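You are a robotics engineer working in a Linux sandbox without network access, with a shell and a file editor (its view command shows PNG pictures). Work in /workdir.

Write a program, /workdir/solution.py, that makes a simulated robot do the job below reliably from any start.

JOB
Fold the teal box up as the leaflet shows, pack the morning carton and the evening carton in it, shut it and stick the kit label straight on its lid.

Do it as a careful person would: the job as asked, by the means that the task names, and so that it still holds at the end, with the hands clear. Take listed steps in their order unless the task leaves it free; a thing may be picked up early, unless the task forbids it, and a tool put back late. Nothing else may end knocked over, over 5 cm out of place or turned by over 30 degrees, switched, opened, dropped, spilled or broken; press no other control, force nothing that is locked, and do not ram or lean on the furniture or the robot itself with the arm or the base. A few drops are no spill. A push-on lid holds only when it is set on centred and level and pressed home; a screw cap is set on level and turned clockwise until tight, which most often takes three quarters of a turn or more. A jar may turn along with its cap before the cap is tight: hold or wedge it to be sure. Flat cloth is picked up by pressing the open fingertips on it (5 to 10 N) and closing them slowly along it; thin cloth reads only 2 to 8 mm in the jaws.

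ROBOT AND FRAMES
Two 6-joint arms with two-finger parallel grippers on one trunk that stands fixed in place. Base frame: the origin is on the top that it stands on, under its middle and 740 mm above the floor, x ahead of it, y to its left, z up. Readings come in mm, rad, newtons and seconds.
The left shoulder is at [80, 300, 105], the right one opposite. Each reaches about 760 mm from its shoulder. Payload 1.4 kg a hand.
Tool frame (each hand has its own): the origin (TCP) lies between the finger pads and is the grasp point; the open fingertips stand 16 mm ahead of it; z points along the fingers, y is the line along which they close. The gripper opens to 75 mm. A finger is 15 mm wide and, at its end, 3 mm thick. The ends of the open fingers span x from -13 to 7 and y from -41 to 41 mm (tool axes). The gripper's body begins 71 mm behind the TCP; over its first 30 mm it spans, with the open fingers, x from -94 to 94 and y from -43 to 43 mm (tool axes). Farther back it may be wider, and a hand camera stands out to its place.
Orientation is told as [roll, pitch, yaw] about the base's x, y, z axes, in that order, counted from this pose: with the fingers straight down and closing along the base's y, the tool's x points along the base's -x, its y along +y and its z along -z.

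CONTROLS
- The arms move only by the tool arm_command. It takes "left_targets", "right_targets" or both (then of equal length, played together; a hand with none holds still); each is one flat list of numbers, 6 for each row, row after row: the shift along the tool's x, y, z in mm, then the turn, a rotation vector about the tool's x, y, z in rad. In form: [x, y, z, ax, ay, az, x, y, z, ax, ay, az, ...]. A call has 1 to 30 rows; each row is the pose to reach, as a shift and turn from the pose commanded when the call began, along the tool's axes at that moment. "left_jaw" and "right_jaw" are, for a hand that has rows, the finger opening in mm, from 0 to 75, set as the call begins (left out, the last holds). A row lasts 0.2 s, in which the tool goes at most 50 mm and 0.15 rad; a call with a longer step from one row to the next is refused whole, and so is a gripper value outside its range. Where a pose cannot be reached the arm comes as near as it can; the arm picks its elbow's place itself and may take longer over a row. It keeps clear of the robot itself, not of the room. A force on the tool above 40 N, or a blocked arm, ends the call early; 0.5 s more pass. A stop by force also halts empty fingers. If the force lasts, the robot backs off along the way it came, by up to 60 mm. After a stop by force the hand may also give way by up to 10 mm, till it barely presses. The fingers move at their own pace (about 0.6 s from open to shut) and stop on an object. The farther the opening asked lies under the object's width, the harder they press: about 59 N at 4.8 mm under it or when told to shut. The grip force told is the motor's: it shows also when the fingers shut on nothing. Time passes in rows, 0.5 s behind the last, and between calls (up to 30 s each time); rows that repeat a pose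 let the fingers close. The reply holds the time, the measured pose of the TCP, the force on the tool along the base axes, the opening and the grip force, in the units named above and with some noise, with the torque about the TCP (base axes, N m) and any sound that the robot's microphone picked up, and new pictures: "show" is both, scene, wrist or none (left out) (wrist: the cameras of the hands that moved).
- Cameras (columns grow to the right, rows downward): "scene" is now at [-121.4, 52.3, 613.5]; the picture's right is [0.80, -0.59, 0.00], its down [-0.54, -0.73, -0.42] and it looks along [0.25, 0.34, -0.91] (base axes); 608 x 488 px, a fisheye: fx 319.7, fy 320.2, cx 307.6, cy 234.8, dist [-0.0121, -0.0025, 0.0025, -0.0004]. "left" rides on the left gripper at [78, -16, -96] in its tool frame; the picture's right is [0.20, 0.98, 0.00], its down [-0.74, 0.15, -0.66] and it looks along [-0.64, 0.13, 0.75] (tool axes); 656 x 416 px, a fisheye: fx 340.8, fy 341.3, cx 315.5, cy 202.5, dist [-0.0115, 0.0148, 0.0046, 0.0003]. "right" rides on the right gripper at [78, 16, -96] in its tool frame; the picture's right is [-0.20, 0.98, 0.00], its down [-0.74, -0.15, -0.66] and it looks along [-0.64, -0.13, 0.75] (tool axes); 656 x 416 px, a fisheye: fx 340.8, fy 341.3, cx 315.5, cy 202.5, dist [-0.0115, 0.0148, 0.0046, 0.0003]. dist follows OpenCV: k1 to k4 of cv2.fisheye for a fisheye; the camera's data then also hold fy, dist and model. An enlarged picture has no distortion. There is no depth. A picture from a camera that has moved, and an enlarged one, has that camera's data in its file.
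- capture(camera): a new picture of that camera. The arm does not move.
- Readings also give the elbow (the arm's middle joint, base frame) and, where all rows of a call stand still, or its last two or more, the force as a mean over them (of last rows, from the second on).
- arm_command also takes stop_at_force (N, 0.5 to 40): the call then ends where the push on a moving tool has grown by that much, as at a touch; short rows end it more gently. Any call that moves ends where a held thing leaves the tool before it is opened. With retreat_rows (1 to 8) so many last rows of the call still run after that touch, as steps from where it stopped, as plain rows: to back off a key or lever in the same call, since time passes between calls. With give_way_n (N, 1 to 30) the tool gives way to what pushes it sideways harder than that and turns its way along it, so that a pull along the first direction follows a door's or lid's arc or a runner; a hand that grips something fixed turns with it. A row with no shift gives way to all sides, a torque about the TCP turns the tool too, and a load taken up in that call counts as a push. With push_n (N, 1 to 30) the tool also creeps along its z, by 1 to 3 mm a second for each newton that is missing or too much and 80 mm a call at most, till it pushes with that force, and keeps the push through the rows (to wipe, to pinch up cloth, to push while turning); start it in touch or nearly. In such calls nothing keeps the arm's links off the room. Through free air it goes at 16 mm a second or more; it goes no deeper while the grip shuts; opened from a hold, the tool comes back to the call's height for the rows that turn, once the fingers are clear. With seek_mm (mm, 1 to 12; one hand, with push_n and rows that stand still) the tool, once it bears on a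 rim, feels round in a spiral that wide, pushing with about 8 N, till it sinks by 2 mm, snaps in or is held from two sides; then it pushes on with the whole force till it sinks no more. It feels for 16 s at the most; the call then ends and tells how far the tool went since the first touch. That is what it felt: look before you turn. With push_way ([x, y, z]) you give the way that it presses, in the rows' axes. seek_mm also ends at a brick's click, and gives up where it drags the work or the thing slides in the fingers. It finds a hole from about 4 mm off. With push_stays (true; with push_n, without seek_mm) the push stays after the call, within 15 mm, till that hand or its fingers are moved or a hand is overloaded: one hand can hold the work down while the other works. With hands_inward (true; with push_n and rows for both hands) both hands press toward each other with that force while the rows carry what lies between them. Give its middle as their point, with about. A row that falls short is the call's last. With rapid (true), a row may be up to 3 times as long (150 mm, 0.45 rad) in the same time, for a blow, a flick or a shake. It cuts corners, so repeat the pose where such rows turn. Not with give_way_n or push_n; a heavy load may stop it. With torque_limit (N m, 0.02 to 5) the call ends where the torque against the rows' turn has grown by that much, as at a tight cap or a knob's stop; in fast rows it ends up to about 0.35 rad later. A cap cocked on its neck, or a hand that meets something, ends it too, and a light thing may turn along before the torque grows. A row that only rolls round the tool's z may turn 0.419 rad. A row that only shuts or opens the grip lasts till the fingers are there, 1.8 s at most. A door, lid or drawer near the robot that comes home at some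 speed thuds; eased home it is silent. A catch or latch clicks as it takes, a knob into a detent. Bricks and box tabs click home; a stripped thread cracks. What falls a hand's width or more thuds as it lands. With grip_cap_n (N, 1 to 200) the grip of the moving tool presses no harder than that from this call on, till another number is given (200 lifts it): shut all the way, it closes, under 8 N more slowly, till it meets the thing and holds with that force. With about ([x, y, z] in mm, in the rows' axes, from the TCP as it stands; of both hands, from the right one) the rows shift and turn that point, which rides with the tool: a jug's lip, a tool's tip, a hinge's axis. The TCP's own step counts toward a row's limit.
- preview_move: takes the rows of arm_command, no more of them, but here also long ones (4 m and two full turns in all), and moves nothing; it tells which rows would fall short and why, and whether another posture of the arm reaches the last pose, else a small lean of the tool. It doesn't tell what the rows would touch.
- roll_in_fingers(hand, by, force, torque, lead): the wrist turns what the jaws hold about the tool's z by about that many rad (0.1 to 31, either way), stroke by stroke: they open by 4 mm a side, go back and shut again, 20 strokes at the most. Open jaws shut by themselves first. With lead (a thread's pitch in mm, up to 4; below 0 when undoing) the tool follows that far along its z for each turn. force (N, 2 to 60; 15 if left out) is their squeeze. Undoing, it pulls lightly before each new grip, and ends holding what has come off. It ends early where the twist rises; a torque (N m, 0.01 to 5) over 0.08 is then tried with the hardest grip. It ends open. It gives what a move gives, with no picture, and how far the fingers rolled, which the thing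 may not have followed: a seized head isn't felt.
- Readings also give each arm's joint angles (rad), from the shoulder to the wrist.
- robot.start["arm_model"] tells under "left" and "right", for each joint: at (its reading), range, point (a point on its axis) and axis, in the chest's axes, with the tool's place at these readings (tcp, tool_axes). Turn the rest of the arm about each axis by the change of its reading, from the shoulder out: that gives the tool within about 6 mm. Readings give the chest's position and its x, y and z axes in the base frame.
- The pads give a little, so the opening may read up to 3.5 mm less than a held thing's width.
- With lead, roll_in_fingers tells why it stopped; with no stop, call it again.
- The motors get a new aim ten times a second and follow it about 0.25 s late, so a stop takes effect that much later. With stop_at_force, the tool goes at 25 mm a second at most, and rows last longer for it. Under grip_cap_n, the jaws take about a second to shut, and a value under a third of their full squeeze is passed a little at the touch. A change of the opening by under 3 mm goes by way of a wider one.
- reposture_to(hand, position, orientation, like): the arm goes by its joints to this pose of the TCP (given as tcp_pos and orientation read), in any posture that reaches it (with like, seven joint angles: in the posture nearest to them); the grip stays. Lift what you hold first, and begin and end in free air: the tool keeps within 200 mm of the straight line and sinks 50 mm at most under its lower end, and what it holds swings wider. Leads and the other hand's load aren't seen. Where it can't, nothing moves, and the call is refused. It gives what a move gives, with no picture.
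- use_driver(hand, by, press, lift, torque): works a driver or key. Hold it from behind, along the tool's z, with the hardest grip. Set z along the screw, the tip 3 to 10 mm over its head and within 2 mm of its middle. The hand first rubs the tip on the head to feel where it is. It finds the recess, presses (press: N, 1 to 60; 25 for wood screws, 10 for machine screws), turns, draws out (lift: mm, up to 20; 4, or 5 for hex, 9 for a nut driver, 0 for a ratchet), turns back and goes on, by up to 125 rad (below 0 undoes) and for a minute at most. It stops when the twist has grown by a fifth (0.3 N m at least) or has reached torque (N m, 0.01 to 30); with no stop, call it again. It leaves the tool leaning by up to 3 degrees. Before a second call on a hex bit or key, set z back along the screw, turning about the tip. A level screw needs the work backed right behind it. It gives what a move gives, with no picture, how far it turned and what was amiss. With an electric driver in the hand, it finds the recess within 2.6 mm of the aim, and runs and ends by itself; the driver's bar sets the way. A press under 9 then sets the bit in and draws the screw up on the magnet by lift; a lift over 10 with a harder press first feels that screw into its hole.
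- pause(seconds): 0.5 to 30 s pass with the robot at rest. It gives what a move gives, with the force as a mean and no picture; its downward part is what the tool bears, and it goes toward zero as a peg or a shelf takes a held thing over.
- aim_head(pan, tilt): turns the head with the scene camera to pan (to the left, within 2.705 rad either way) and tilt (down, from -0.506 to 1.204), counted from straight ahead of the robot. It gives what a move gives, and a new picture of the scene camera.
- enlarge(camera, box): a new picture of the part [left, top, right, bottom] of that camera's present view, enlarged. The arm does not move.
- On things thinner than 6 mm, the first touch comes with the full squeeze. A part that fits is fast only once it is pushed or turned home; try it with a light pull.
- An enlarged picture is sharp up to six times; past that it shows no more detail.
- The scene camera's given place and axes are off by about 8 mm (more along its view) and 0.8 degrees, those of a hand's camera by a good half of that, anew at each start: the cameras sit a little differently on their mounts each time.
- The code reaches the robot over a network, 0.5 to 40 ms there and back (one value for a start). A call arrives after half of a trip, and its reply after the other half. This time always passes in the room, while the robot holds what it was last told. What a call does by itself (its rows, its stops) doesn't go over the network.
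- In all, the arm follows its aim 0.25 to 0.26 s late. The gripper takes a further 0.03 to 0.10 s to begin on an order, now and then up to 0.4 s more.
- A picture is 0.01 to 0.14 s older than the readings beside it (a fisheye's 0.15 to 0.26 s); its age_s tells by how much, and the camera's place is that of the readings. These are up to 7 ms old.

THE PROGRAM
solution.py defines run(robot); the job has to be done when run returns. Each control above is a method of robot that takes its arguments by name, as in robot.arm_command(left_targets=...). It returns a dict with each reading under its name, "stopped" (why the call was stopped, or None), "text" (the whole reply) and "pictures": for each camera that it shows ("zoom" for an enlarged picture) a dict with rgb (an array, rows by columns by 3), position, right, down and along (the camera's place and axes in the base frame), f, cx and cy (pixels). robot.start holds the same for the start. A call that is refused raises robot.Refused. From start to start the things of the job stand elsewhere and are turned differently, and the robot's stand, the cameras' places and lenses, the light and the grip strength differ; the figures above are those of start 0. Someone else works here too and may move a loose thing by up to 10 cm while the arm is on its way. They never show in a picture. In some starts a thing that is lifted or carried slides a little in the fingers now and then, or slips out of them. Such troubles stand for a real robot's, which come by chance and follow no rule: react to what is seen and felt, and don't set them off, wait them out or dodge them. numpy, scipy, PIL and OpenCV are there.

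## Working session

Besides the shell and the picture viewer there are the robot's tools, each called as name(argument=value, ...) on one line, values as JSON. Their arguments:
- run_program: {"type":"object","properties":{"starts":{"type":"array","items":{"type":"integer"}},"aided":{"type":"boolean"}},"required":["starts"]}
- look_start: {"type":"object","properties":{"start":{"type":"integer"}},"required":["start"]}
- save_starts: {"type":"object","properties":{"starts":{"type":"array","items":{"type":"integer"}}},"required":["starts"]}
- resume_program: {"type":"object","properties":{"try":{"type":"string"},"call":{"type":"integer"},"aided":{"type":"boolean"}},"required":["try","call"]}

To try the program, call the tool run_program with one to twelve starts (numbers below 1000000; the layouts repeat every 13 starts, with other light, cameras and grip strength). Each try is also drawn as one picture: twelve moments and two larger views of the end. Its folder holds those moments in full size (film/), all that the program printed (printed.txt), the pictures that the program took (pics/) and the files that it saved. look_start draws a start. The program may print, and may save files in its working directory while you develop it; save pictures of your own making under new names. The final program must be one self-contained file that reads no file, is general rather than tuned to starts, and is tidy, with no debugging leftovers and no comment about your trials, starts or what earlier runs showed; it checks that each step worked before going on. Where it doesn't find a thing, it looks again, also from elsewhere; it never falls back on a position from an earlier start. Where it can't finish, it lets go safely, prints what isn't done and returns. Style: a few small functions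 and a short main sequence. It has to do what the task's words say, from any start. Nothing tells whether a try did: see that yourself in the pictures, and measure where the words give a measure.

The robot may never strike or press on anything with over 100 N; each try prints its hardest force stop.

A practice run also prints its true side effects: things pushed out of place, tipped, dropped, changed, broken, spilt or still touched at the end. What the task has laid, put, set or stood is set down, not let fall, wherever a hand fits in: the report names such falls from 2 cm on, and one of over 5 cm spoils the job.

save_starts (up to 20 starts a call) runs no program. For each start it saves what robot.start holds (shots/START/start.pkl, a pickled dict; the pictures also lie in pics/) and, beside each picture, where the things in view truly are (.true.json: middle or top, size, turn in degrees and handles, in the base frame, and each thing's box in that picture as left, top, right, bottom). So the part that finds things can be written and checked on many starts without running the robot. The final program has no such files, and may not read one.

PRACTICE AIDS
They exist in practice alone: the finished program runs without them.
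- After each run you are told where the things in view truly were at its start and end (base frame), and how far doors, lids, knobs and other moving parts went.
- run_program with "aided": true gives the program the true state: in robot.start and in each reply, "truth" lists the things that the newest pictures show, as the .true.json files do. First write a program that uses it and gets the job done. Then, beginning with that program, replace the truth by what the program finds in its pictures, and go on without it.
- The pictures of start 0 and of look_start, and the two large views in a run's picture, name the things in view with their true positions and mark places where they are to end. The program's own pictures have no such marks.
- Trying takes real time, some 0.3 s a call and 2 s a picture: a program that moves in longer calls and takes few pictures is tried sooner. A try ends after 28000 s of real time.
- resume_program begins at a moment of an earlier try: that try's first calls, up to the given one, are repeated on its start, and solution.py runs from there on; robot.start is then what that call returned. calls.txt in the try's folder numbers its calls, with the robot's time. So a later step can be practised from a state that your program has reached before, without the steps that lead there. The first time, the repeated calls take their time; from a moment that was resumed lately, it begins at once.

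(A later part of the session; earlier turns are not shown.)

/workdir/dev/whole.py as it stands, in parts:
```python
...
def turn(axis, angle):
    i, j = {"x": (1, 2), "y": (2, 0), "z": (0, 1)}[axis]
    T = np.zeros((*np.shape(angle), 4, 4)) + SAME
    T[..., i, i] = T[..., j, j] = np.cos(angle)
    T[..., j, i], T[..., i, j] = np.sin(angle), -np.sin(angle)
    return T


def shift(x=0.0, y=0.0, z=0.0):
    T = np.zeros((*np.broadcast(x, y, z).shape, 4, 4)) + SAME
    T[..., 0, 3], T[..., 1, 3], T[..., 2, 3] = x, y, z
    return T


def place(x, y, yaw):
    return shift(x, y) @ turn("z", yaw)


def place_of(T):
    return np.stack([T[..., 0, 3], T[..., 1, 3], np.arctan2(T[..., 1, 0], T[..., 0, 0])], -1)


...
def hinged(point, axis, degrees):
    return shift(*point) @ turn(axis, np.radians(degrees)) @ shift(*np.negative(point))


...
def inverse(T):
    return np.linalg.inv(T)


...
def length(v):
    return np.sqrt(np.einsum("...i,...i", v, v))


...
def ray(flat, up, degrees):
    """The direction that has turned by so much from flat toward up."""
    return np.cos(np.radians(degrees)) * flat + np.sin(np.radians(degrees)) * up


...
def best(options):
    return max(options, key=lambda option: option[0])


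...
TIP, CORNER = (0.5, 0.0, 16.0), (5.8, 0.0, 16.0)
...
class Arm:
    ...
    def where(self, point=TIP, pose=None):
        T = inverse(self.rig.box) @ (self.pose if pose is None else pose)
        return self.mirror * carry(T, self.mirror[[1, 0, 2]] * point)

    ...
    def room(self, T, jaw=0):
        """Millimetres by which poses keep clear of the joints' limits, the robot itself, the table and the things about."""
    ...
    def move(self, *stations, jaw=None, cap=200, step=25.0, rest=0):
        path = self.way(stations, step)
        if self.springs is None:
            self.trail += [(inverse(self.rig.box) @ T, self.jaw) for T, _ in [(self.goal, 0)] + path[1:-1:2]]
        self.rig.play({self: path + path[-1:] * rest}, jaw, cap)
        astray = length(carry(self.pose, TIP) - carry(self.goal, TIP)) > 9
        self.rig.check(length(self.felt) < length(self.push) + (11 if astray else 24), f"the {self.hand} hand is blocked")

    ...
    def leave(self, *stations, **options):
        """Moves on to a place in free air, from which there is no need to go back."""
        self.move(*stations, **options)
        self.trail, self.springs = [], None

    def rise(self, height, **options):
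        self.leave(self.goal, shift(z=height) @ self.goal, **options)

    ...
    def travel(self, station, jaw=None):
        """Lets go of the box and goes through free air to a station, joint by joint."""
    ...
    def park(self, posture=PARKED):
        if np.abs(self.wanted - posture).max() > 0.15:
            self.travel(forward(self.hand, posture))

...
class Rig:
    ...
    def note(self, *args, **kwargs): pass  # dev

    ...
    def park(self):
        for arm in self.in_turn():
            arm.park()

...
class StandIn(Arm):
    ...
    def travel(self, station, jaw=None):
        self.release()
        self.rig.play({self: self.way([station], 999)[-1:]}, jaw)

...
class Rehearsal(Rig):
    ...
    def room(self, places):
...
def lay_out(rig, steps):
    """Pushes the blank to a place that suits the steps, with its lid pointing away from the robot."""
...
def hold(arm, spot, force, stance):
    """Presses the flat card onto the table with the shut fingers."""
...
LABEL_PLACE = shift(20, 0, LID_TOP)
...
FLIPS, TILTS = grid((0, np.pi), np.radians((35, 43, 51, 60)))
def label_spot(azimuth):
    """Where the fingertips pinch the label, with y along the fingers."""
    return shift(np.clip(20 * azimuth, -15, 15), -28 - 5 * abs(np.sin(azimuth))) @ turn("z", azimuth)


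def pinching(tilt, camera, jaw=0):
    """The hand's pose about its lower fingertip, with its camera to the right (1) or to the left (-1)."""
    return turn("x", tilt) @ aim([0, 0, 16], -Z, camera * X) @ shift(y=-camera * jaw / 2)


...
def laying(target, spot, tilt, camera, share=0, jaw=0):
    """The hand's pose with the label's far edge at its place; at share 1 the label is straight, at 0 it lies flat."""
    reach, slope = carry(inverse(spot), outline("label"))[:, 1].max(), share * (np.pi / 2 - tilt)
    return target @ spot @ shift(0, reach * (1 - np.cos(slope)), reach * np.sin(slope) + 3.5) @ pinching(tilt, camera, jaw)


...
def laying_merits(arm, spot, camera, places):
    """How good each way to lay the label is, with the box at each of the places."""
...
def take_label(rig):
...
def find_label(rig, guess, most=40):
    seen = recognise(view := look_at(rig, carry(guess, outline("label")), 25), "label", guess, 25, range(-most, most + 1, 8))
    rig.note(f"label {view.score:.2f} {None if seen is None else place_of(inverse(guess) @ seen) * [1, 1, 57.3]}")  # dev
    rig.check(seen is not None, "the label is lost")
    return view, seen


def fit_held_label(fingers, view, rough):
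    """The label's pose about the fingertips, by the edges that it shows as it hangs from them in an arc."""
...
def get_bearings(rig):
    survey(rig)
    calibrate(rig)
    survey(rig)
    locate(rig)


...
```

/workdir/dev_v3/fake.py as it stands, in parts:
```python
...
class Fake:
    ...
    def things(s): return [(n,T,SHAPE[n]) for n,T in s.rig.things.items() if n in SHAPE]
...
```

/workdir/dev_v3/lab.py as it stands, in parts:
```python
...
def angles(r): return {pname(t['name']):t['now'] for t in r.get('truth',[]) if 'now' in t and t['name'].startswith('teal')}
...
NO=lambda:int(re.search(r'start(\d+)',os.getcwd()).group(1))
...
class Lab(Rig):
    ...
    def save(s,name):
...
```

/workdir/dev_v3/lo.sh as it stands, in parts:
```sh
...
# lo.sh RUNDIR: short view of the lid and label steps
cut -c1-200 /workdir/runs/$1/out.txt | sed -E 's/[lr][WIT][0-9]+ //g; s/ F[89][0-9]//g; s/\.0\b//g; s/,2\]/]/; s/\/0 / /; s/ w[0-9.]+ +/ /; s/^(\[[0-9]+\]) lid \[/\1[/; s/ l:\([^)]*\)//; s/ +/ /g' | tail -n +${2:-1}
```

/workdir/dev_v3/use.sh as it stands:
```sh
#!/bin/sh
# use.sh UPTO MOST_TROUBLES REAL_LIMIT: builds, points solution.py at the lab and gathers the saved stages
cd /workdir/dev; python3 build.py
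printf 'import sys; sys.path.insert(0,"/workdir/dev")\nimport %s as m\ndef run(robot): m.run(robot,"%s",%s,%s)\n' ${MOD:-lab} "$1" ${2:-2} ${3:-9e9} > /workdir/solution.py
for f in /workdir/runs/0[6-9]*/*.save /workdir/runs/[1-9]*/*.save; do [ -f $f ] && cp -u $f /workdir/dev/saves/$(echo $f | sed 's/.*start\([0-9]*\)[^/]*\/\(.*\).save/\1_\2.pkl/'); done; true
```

```bash
cd /workdir/dev; grep -n '"wing"\|wing' box.py | head -5 | cut -c1-200; grep -n 'def hold' -A12 fold.py | cut -d- -f2-; grep -n 'def way' -A34 rig.py | cut -d- -f2-; cat ed.py; grep -n 'fold_tuck' -B3 -A8 ../runs/084_start64/out.txt | cut -c1-170 | sed -E 's/[lr][WIT][0-9]+ //g' | tail -32 | head -24
```

```text
21:    "wing": ("lid", 76.6, [(76.6, 112.5), (84, 113.3), (92, 117), (102, 124), (111, 133), (120, 144), (127, 155.3),
6:def hold(arm, spot, force, stance):
    """Presses the flat card onto the table with the shut fingers."""
    def at(z, force=0):
        return arm.at((*spot, z), stance, CORNER, -force * Z)

    arm.other.park()
    arm.travel(at(35), jaw=1)
    arm.move(at(20), at(12), at(7), at(CARD), at(CARD, force))
    arm.will_leave((at(35), 1))


def follow(arm, at, angles, parts, most):
    """Goes along an arc in several parts, each of which makes up for the hand's lag in the one before."""
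127:    def way(self, stations, step=25.0):
        path = [(self.goal, self.push)]
        for station in stations:
            (T, push), (last, pushed) = station if isinstance(station, tuple) else (station, np.zeros(3)), path[-1]
            poses = between(last, T, step, least=length(push - pushed) / 2.5)
            path += [(P, pushed + (push - pushed) * (i + 1) / len(poses)) for i, P in enumerate(poses)]
        return path[1:]

    def move(self, *stations, jaw=None, cap=200, step=25.0, rest=0):
        path = self.way(stations, step)
        if self.springs is None:
            self.trail += [(inverse(self.rig.box) @ T, self.jaw) for T, _ in [(self.goal, 0)] + path[1:-1:2]]
        self.rig.play({self: path + path[-1:] * rest}, jaw, cap)
        astray = length(carry(self.pose, TIP) - carry(self.goal, TIP)) > 9
        self.rig.check(length(self.felt) < length(self.push) + (11 if astray else 24), f"the {self.hand} hand is blocked")

    def pinch(self, cap, thinnest, thickest):
        self.move(self.goal, jaw=0, cap=cap, rest=6)
        self.rig.check(thinnest <= self.width <= thickest, f"the {self.hand} hand's grasp missed")

    def land(self, *stations):
        """Comes down on something with a light push, and makes sure that it is there."""
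        self.move(*stations, step=5, rest=1)
        self.rig.check(self.pose[2, 3] > self.goal[2, 3] - 7, f"the {self.hand} hand finds nothing to bear on")

    def leave(self, *stations, **options):
        """Moves on to a place in free air, from which there is no need to go back."""
        self.move(*stations, **options)
        self.trail, self.springs = [], None

    def rise(self, height, **options):
        self.leave(self.goal, shift(z=height) @ self.goal, **options)

    def will_leave(self, *steps, springs=()):
        """Lays down the stations and jaw openings by which the hand is to let go, and how folds will then spring back."""
def sub(f,a,b):
    s=open(f).read(); assert s.count(a)==1,(f,a[:60],s.count(a)); open(f,'w').write(s.replace(a,b))
def fun(f,name,new):
    """replaces a top-level function"""
    import re
    s=open(f).read(); m=re.search(rf'^def {name}\(.*?(?=^\S|\Z)(?<=\n)',s,re.S|re.M); assert m,(f,name)
    end=m.end()==len(s)
    open(f,'w').write((s[:m.start()]+(new.strip('\n')+'\n\n\n' if new.strip() else '')+s[m.end():]).rstrip('\n')+'\n')
204-[472] then l:(55.5 33.4 182.4) e(0.0 0.0 0.0) F(-0.0 0.0 0.0) w2.6 r:(77.7 -4.6 20.9) e(0.0 0.0 0.0) F(0.0 0.0 0.0) w8.8  box[235,-243,2]-54/0 B89 F84 lid4 
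205-[480] located q0.81 B(215.4 -246.4 -57.4) err(-1.6 1.3 0.8) B88/89 lid3/-1 lW98/97 rW93/96 
206:[480] >> fold_tuck left -19  
207-[480] better left -6 [ 239.6 -140.3 -106.4]  
208-[481] located q0.90 B(213.8 -247.4 -57.4) err(-1.5 -0.6 0.8) B88/89 
209-TROUBLE a pose was out of reach ['make_room', 'move_box', 'slide', 'take_hold', 'grip_side', 'move']
210-[485] then l:(469.0 437.6 208.2) e(0.0 0.0 0.0) F(-0.0 0.0 0.0) w50.4 r:(83.8 -8.1 22.4) e(0.0 0.0 0.0) F(0.0 0.0 0.0) w9.0  box[229,-250,2]-57/0 B89 F84 <485:ri
211-[489] located q0.89 B(211.4 -250.4 -59.0) err(-1.0 2.2 0.1) B88/89 lid3/-1 lW98/97 rW93/96 
212:[489] >> fold_tuck left -25  
213-[489] better left -7 [ 237.7 -133.1 -106.1]  
214-[490] located q0.88 B(211.2 -250.5 -59.0) err(-1.0 1.9 0.1) B89/89 
215-TROUBLE a pose was out of reach ['make_room', 'move_box', 'slide', 'take_hold', 'grip_side', 'move']
216-[494] then l:(482.9 427.5 208.1) e(0.0 0.0 0.0) F(-0.0 0.0 0.0) w50.4 r:(84.4 -7.3 22.9) e(0.0 0.0 0.0) F(0.0 0.0 0.0) w8.7  box[224,-255,2]-59/0 B89 F84 <4
217-[498] located q0.89 B(208.2 -257.8 -59.8) err(-1.5 -1.3 -0.6) B84/88 lid7/-1 lW98/97 rW93/96 
218:[498] >> fold_tuck left -29  
219-[498] better left -11 [ 238.1 -337.7  -81.2]  
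220-[499] located q0.90 B(208.1 -257.8 -59.7) err(-1.5 -1.4 -0.6) B84/88 
221-TROUBLE a pose was out of reach ['make_room', 'move_box', 'slide', 'take_hold', 'grip_side', 'move']
222-[503] then l:(492.7 427.7 208.2) e(0.0 0.0 0.0) F(-0.0 0.0 0.0) w50.4 r:(83.6 -6.6 23.1) e(0.0 0.0 0.0) F(0.0 0.0 0.0) w8.7  box[224,-260,2]-59/0 B88 F83 <5
223-[507] located q0.90 B(206.9 -263.1 -61.0) err(-1.3 -1.8 0.1) B84/88 lid8/-1 lW98/97 rW92/95 
224:[507] >> fold_tuck left -32  
225-[507] better left -11 [ 242.1 -346.5  -81.4]  
226-[508] located q0.90 B(206.7 -263.1 -61.0) err(-1.4 -1.9 0.1) B84/88 
227-TROUBLE a pose was out of reach ['make_room', 'move_box', 'slide', 'take_hold', 'grip_side', 'move']
```

```bash
cd /workdir/dev; sed -n 21,23p box.py; sed -n 186,204p ../runs/084_start64/out.txt | sed -E 's/[lr][WIT][0-9]+ //g' | cut -c1-330; sed -n 210p ../runs/084_start64/out.txt | cut -c150-600; grep -n 'def fold_tuck' -A32 lid.py | cut -d- -f2-;  grep -n 'def grip_side' -B12 -A32 side.py fold.py | cut -d- -f3-
```

```text
    "wing": ("lid", 76.6, [(76.6, 112.5), (84, 113.3), (92, 117), (102, 124), (111, 133), (120, 144), (127, 155.3),
                           (127, 186), (76.6, 203.5)]),
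}
[439] located q0.86 B(251.5 59.4 -91.0) err(-0.9 -0.5 0.2) B89/89 
[443] clamped l:(80.3 -2.9 27.4) e(-4.7 2.1 1.4) F(0.7 0.7 -8.7) w9.0  box[263,59,2]-91/0 B89 F84 lW97
[444] located q0.86 B(251.9 57.6 -91.0) err(-1.1 -0.1 0.2) B89/89 
[447] follow 43.0 [-1.   0.7  1.9] r:(111.4 27.4 103.8) e(0.8 -0.4 -2.2) F(0.4 -2.7 1.2) w0.0  box[263,59,3]-91/1 F84 rW38
[448] follow 101.0 [ 2.1  0.3 -2.4] r:(71.9 10.7 107.7) e(-2.1 -0.2 -0.1) F(-0.0 -1.1 1.3) w0.0  box[263,59,3]-91/1 rW102
[449] follow 158.0 [-3.5 -3.9 -0.1] r:(43.8 40.6 106.7) e(1.9 3.6 0.3) F(0.5 -0.3 1.3) w0.0  box[263,59,2]-91/1 lid-3 rW165
[453] located q0.85 B(252.2 57.7 -90.9) err(-0.2 0.2 0.2) B88/89 rW96/96 
=== call 454 t=1107 real=2237 shut_box
[454] >> fold_tuck right -19  
[454] better left -3 [ 221.  -240.6  -53.9]  
[455] slid [234.7  41.3 -72.7] l:(83.1 -4.9 27.7) e(-3.5 0.7 1.7) F(0.3 1.1 -8.6) w9.0  box[245,43,2]-72/0 B89 F84 lW97
[456] located q0.86 B(231.1 41.1 -72.9) err(-1.4 -2.6 -0.7) B87/89 
[460] located q0.88 B(233.4 41.5 -72.6) err(-0.1 -0.5 -0.4) B88/89 
[464] clamped r:(82.0 -5.5 25.5) e(-3.0 -0.5 -0.5) F(0.6 1.1 -8.6) w8.8  box[244,46,2]-72/0 B89 F84 rW96
[465] located q0.91 B(232.3 43.8 -72.3) err(-0.4 -0.5 -0.1) B88/89 
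[467] slid [ 221.  -240.6  -53.9] r:(82.3 -4.5 24.0) e(-5.2 0.6 -2.0) F(-0.1 -0.7 -6.3) w8.8  box[234,-244,2]-53/1 B89 F84 rW96
[468] located q0.91 B(221.3 -246.0 -53.8) err(-0.8 -0.4 -0.6) B88/89 
TROUBLE a pose was out of reach ['fold_tuck', 'move']
[472] then l:(55.5 33.4 182.4) e(0.0 0.0 0.0) F(-0.0 0.0 0.0) w2.6 r:(77.7 -4.6 20.9) e(0.0 0.0 0.0) F(0.0 0.0 0.0) w8.8  box[235,-243,2]-54/0 B89 F84 lid4 tuck30 <472:left hand out of reach, approached as far as the arm can: row 18 (row 18: the arm would meet the other arm; sh>
 F84 rW96 <485:right hand out of reach, approached as far as the arm can: row 4 (row 4: the arm would meet the robot's body; >
28:def fold_tuck(arm):
    """Bends the tuck flap so far alone that it stays springy enough to hold the lid shut."""
    def at(angle, back=0):
        flap = panel_frames({**arm.rig.folds, "tuck": angle})["tuck"] @ shift(0, 210, 1.5) @ turn("x", -np.pi / 2)
        return arm.at((55, 0, 28), (55, 0, 90), (0.5, 0, 16 + back), box=arm.rig.box @ flap)

    take_hold(arm.other, on_side)
    start = arm.rig.folds.get("tuck", 0)
    arm.travel(at(start, 50), jaw=50)
    arm.move(at(start), step=14)
    arm.pinch(30, 1, 6)
    arm.move(*[at(angle) for angle in np.linspace(start, 100, 21)])
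    arm.rig.call("pause", seconds=7)
    arm.rig.folds["tuck"] = 57
    arm.move(*[at(angle) for angle in np.linspace(100, 59, 9)])
    arm.will_leave((at(59, 50), 14))


def on_lid(arm, x, y, above=0, force=0, stance=(35, 10, 0)):
    return arm.at((x, y, LID_TOP + 1.5 + above), stance, TIP, -force * Z)


def hold_rim(arm):
    def at(above, force=0):
        return arm.at((85.5, -12, 62 + above), (45, 10, 0), (3, -2, 16), -force * Z)

    arm.rig.park()
    locate(arm.rig)
    arm.travel(at(30), jaw=1)
    arm.land(at(8), at(0), at(0, 3))
    arm.move(at(0, 13))
    arm.rig.note("rim held", arm)  # dev
    arm.will_leave((at(30), 1))
    slope = arm.rig.folds.get("front", 54)
    arm.travel(astride_front(slope, 50), jaw=50)
    arm.move(astride_front(slope), step=14)
    arm.pinch(40, 1, 6)
    arm.grip, arm.rig.folds["front"], rest = grip, 90, max(slope - 2, 62)
    arm.will_leave((astride_front(rest, 5), 50), (astride_front(rest, 50), 50), springs={"front": rest})
    if slope < 60:
        arm.move(grip(arm), grip(arm, 100, 6), rest=20)
    arm.move(grip(arm), grip(arm, force=8))
    arm.rig.note("gripped", arm, point=CORNER)  # dev


fold.py:156:def grip_side(arm):
    """Clamps a finished side wall, and with it the ears within."""
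    before = shift(*arm.rig.box[:3, :3] @ [15 * arm.side, -35, 0]) @ on_side(arm, lifted=60)[0], 0 * Z
    arm.travel(before, jaw=34)
    arm.move(on_side(arm, lifted=50), on_side(arm), step=14)
    arm.pinch(45, 6.5, 12)
    arm.grip = on_side
    arm.will_leave((on_side(arm, lifted=50), 30), (before, 30))
    arm.move(on_side(arm, force=8))
    arm.rig.note("clamped", arm)  # dev


def take_hold(arm, grip):
    if arm.grip is not grip:
        arm.rig.park()
        locate(arm.rig)
        if grip is on_side:
            grip_side(arm)
        else:
            grip_front(arm, grip)
        locate(arm.rig)


def fold_flap(arm, name, at, force, top):
    """Pushes an ear or a wing well past its place, to which it then springs back."""
    start = arm.rig.folds.get(name, 0)
    arm.travel(at(start - 24, 35 * X + 25 * Z), jaw=1)
    arm.move(at(start - 24, 25 * X), at(start - 24), step=14)
    follow(arm, lambda angle, lag: at(angle, lag, force), np.linspace(start, top, 12), 3, 8)
    arm.rig.call("pause", seconds=5)
    arm.rig.folds[name] = 88
    arm.leave(*[at(angle) for angle in (130, 110, 90, 70)], at(70, 30 * X + 28 * Z))
```

```bash
cd /workdir/dev; cat > x1.py <<'E'
from lab import *
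import whole
BASE=dict(u=8,lean=30,force=5.5,x=103,down=1,z=0,first=0.4,spin=0,keep=0)
VAR=[{},dict(force=3),dict(force=9),dict(u=0),dict(u=16),dict(u=26),dict(lean=12),dict(lean=48),dict(x=116),dict(first=1.2),dict(down=6),dict(u=-7),dict(force=9,down=5,keep=1)]
def edge_try(arm,u,lean,force,x,down,z,first,spin,keep):
    point, outward, radius = (CORNER[0], -22.5, CORNER[2]), ray(Y, X, 19), 178 - 0.347 * x
    def at(angle, behind=0, force=0, lift=0):
        spot = (x, 51.5, z) + radius * ray(Y, Z, angle) + behind * outward
        edge = shift(*arm.mirror * spot) @ hinged(0 * Z, "z", -19 * arm.side) @ hinged(0 * Z, "x", 0.5 * angle - u)
        push = lift * ray(Y, Z, angle + 90) - force * ray(outward, Z, angle)
        return arm.at(0 * Z, (lean, 0, 90), point, box=arm.rig.box @ edge)[0], arm.rig.box[:3, :3] @ (arm.mirror * push)
    if arm.room(at(0)[0])<0: return 'room'
    arm.travel(at(10, 16), jaw=45)
    arm.move(*[at(angle, 8) for angle in (8, 4, 2, 1)], at(0, 7, 0, -2), at(0, 3, 1.5, -1.5), at(0, 0, min(force,3.5), -1), at(0, 0, force, -1), at(0, 0, force, -down), rest=1)
    w=arm.where(point);f=arm.mirror*(arm.rig.box[:3,:3].T@arm.felt)
    arm.move(at(0, 0, force, -0.5), *[at(a, 0, force, min(1.2, a / 8)) for a in np.r_[0:2:first, 2:6.1:1]],rest=1)
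    A=angles(arm.rig.state);w2=arm.where(point);r=length(w2[1:]-[51.5,0])-radius+.347*(w2[0]-x)
    arm.leave(at(4,0,2),at(4,10),at(12,16))
    A2=angles(arm.rig.state)
    g=lambda A:'/'.join(f"{A.get(k,99):.1f}" for k in('back','lid',arm.hand+' wing'))
    if r>-7 or A2.get('back',0)+A2.get('lid',0)>.8:
        P=lambda z,F=0:arm.at((85,185,z),(lean,-10,90),point,-F*Z)
        arm.leave(P(40),P(3),P(3,4),P(3,4),P(3,4),P(30))
    return f"{'HELD' if r>-7 else 'slip'} z{w[2]:.1f} F{length(f[:2]):.1f}/{f[2]:.1f} r{r:.0f} z{w2[2]:.0f} {g(A)} {g(A2)}"
def poke(rig):
    lay_out(rig, [lift_lid, bend_back])
    arm=rig.arms['right'];hold(arm.other, (0, -10), 16, (25, 0, 90));rig.save('poke')
    for k in np.random.RandomState(NO()).permutation(len(VAR)):
        try: r=edge_try(arm,**{**BASE,**VAR[k]})
        except Trouble as e: r='T '+str(e)[:30];arm.rise(40)
        print('POKE',k,VAR[k],r,file=rig.out,flush=True)
    rig.park()
def scoop(azimuth, tilt, camera):
    low, spot = -2 - 15 / np.tan(tilt), label_spot(azimuth)
    under = [spot @ shift(0, y, z) @ pinching(tilt, camera, 50) for y, z in ((-28, 16), (-28, low), (0, low), (0, 1))]
    before = shift(0, 25 * abs(np.sin(azimuth)), 24) @ under[0] @ shift(z=-25)
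    h=14+0*tilt if VA else 14+11*np.cos(tilt)*(1+abs(np.sin(azimuth)))
    return np.array([before, *under] + [shift(0,(s*h+10/np.tan(tilt))**2/75,s*h)@spot@shift(y=4*s)@pinching(tilt,camera,jaw) for s,jaw in whole.CLOSING])
def label(rig):
    global VA
    VA=NO()<76
    whole.CLOSING=[(.5,40),(.75,30),(.9,21),(1,13),(1,6),(1,0)];whole.scoop=scoop
    rig.box=place(270,80*np.sign(rig.things['label'][1,3]),-np.pi/2)
    for k in range(2):
        arm,spot,camera=take_label(rig)
        _, target, tilt = best(zip(laying_merits(arm, spot, camera, rig.box), LABEL_PLACE @ turn("z", FLIPS), TILTS))
        arm.travel(rig.box@shift(z=25) @ laying(target, spot, tilt, camera, 1))
        fingers = arm.pose @ inverse(pinching(np.pi / 2, camera))
        try:
            s2 = inverse(fit_held_label(fingers, *find_label(rig, fingers @ inverse(spot))))
            rig.note(f"held {place_of(s2) * [1, 1, 57.3]} tilt {np.degrees(tilt):.0f}");return
        except Trouble: arm.load=[];rig.park()
@trial
def run(rig):
    get_bearings(rig)
    if NO()%13 in (4,6,11): poke(rig)
    label(rig)
E
MOD=x1 sh use.sh; python3 -c "import x1"; for s in 65 66 67 68 69 70 71 73 74 75; do grep -A1 '>> fold_tuck' ../runs/084_start$s/out.txt | cut -c1-60 | tr '\n' ' '; echo; done
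```

```text
[468] >> fold_tuck right 5   [468] better right 13 [ 282.9  145.1 -130.9]   
[516] >> fold_tuck left -0   [516] better left 9 [ 253.7 -130.5 -109. ]   
[526] >> fold_tuck left 0   [526] better left 15 [258.5 -91.8 -97.4]   
[468] >> fold_tuck right -11   [468] better right 5 [249.6 132.9 -70.9]   
[473] >> fold_tuck left 2   [473] better left 14 [301.7 -70.6 -70. ]   
[448] >> fold_tuck right -5   [448] better left 8 [ 255.4 -121.5 -105.2]   
[545] >> fold_tuck left -19   [545] better left 12 [ 300.3 -114.8  -50.4]   
[632] >> fold_tuck left -30   [632] better left 8 [ 249.2 -121.7 -107.3]   
[472] >> fold_tuck left -9   [472] better left 5 [ 249.7 -130.5 -107.4]   
[411] >> fold_tuck right -25   [411] better left 11 [ 285.  -108.9  -52.9]   
```

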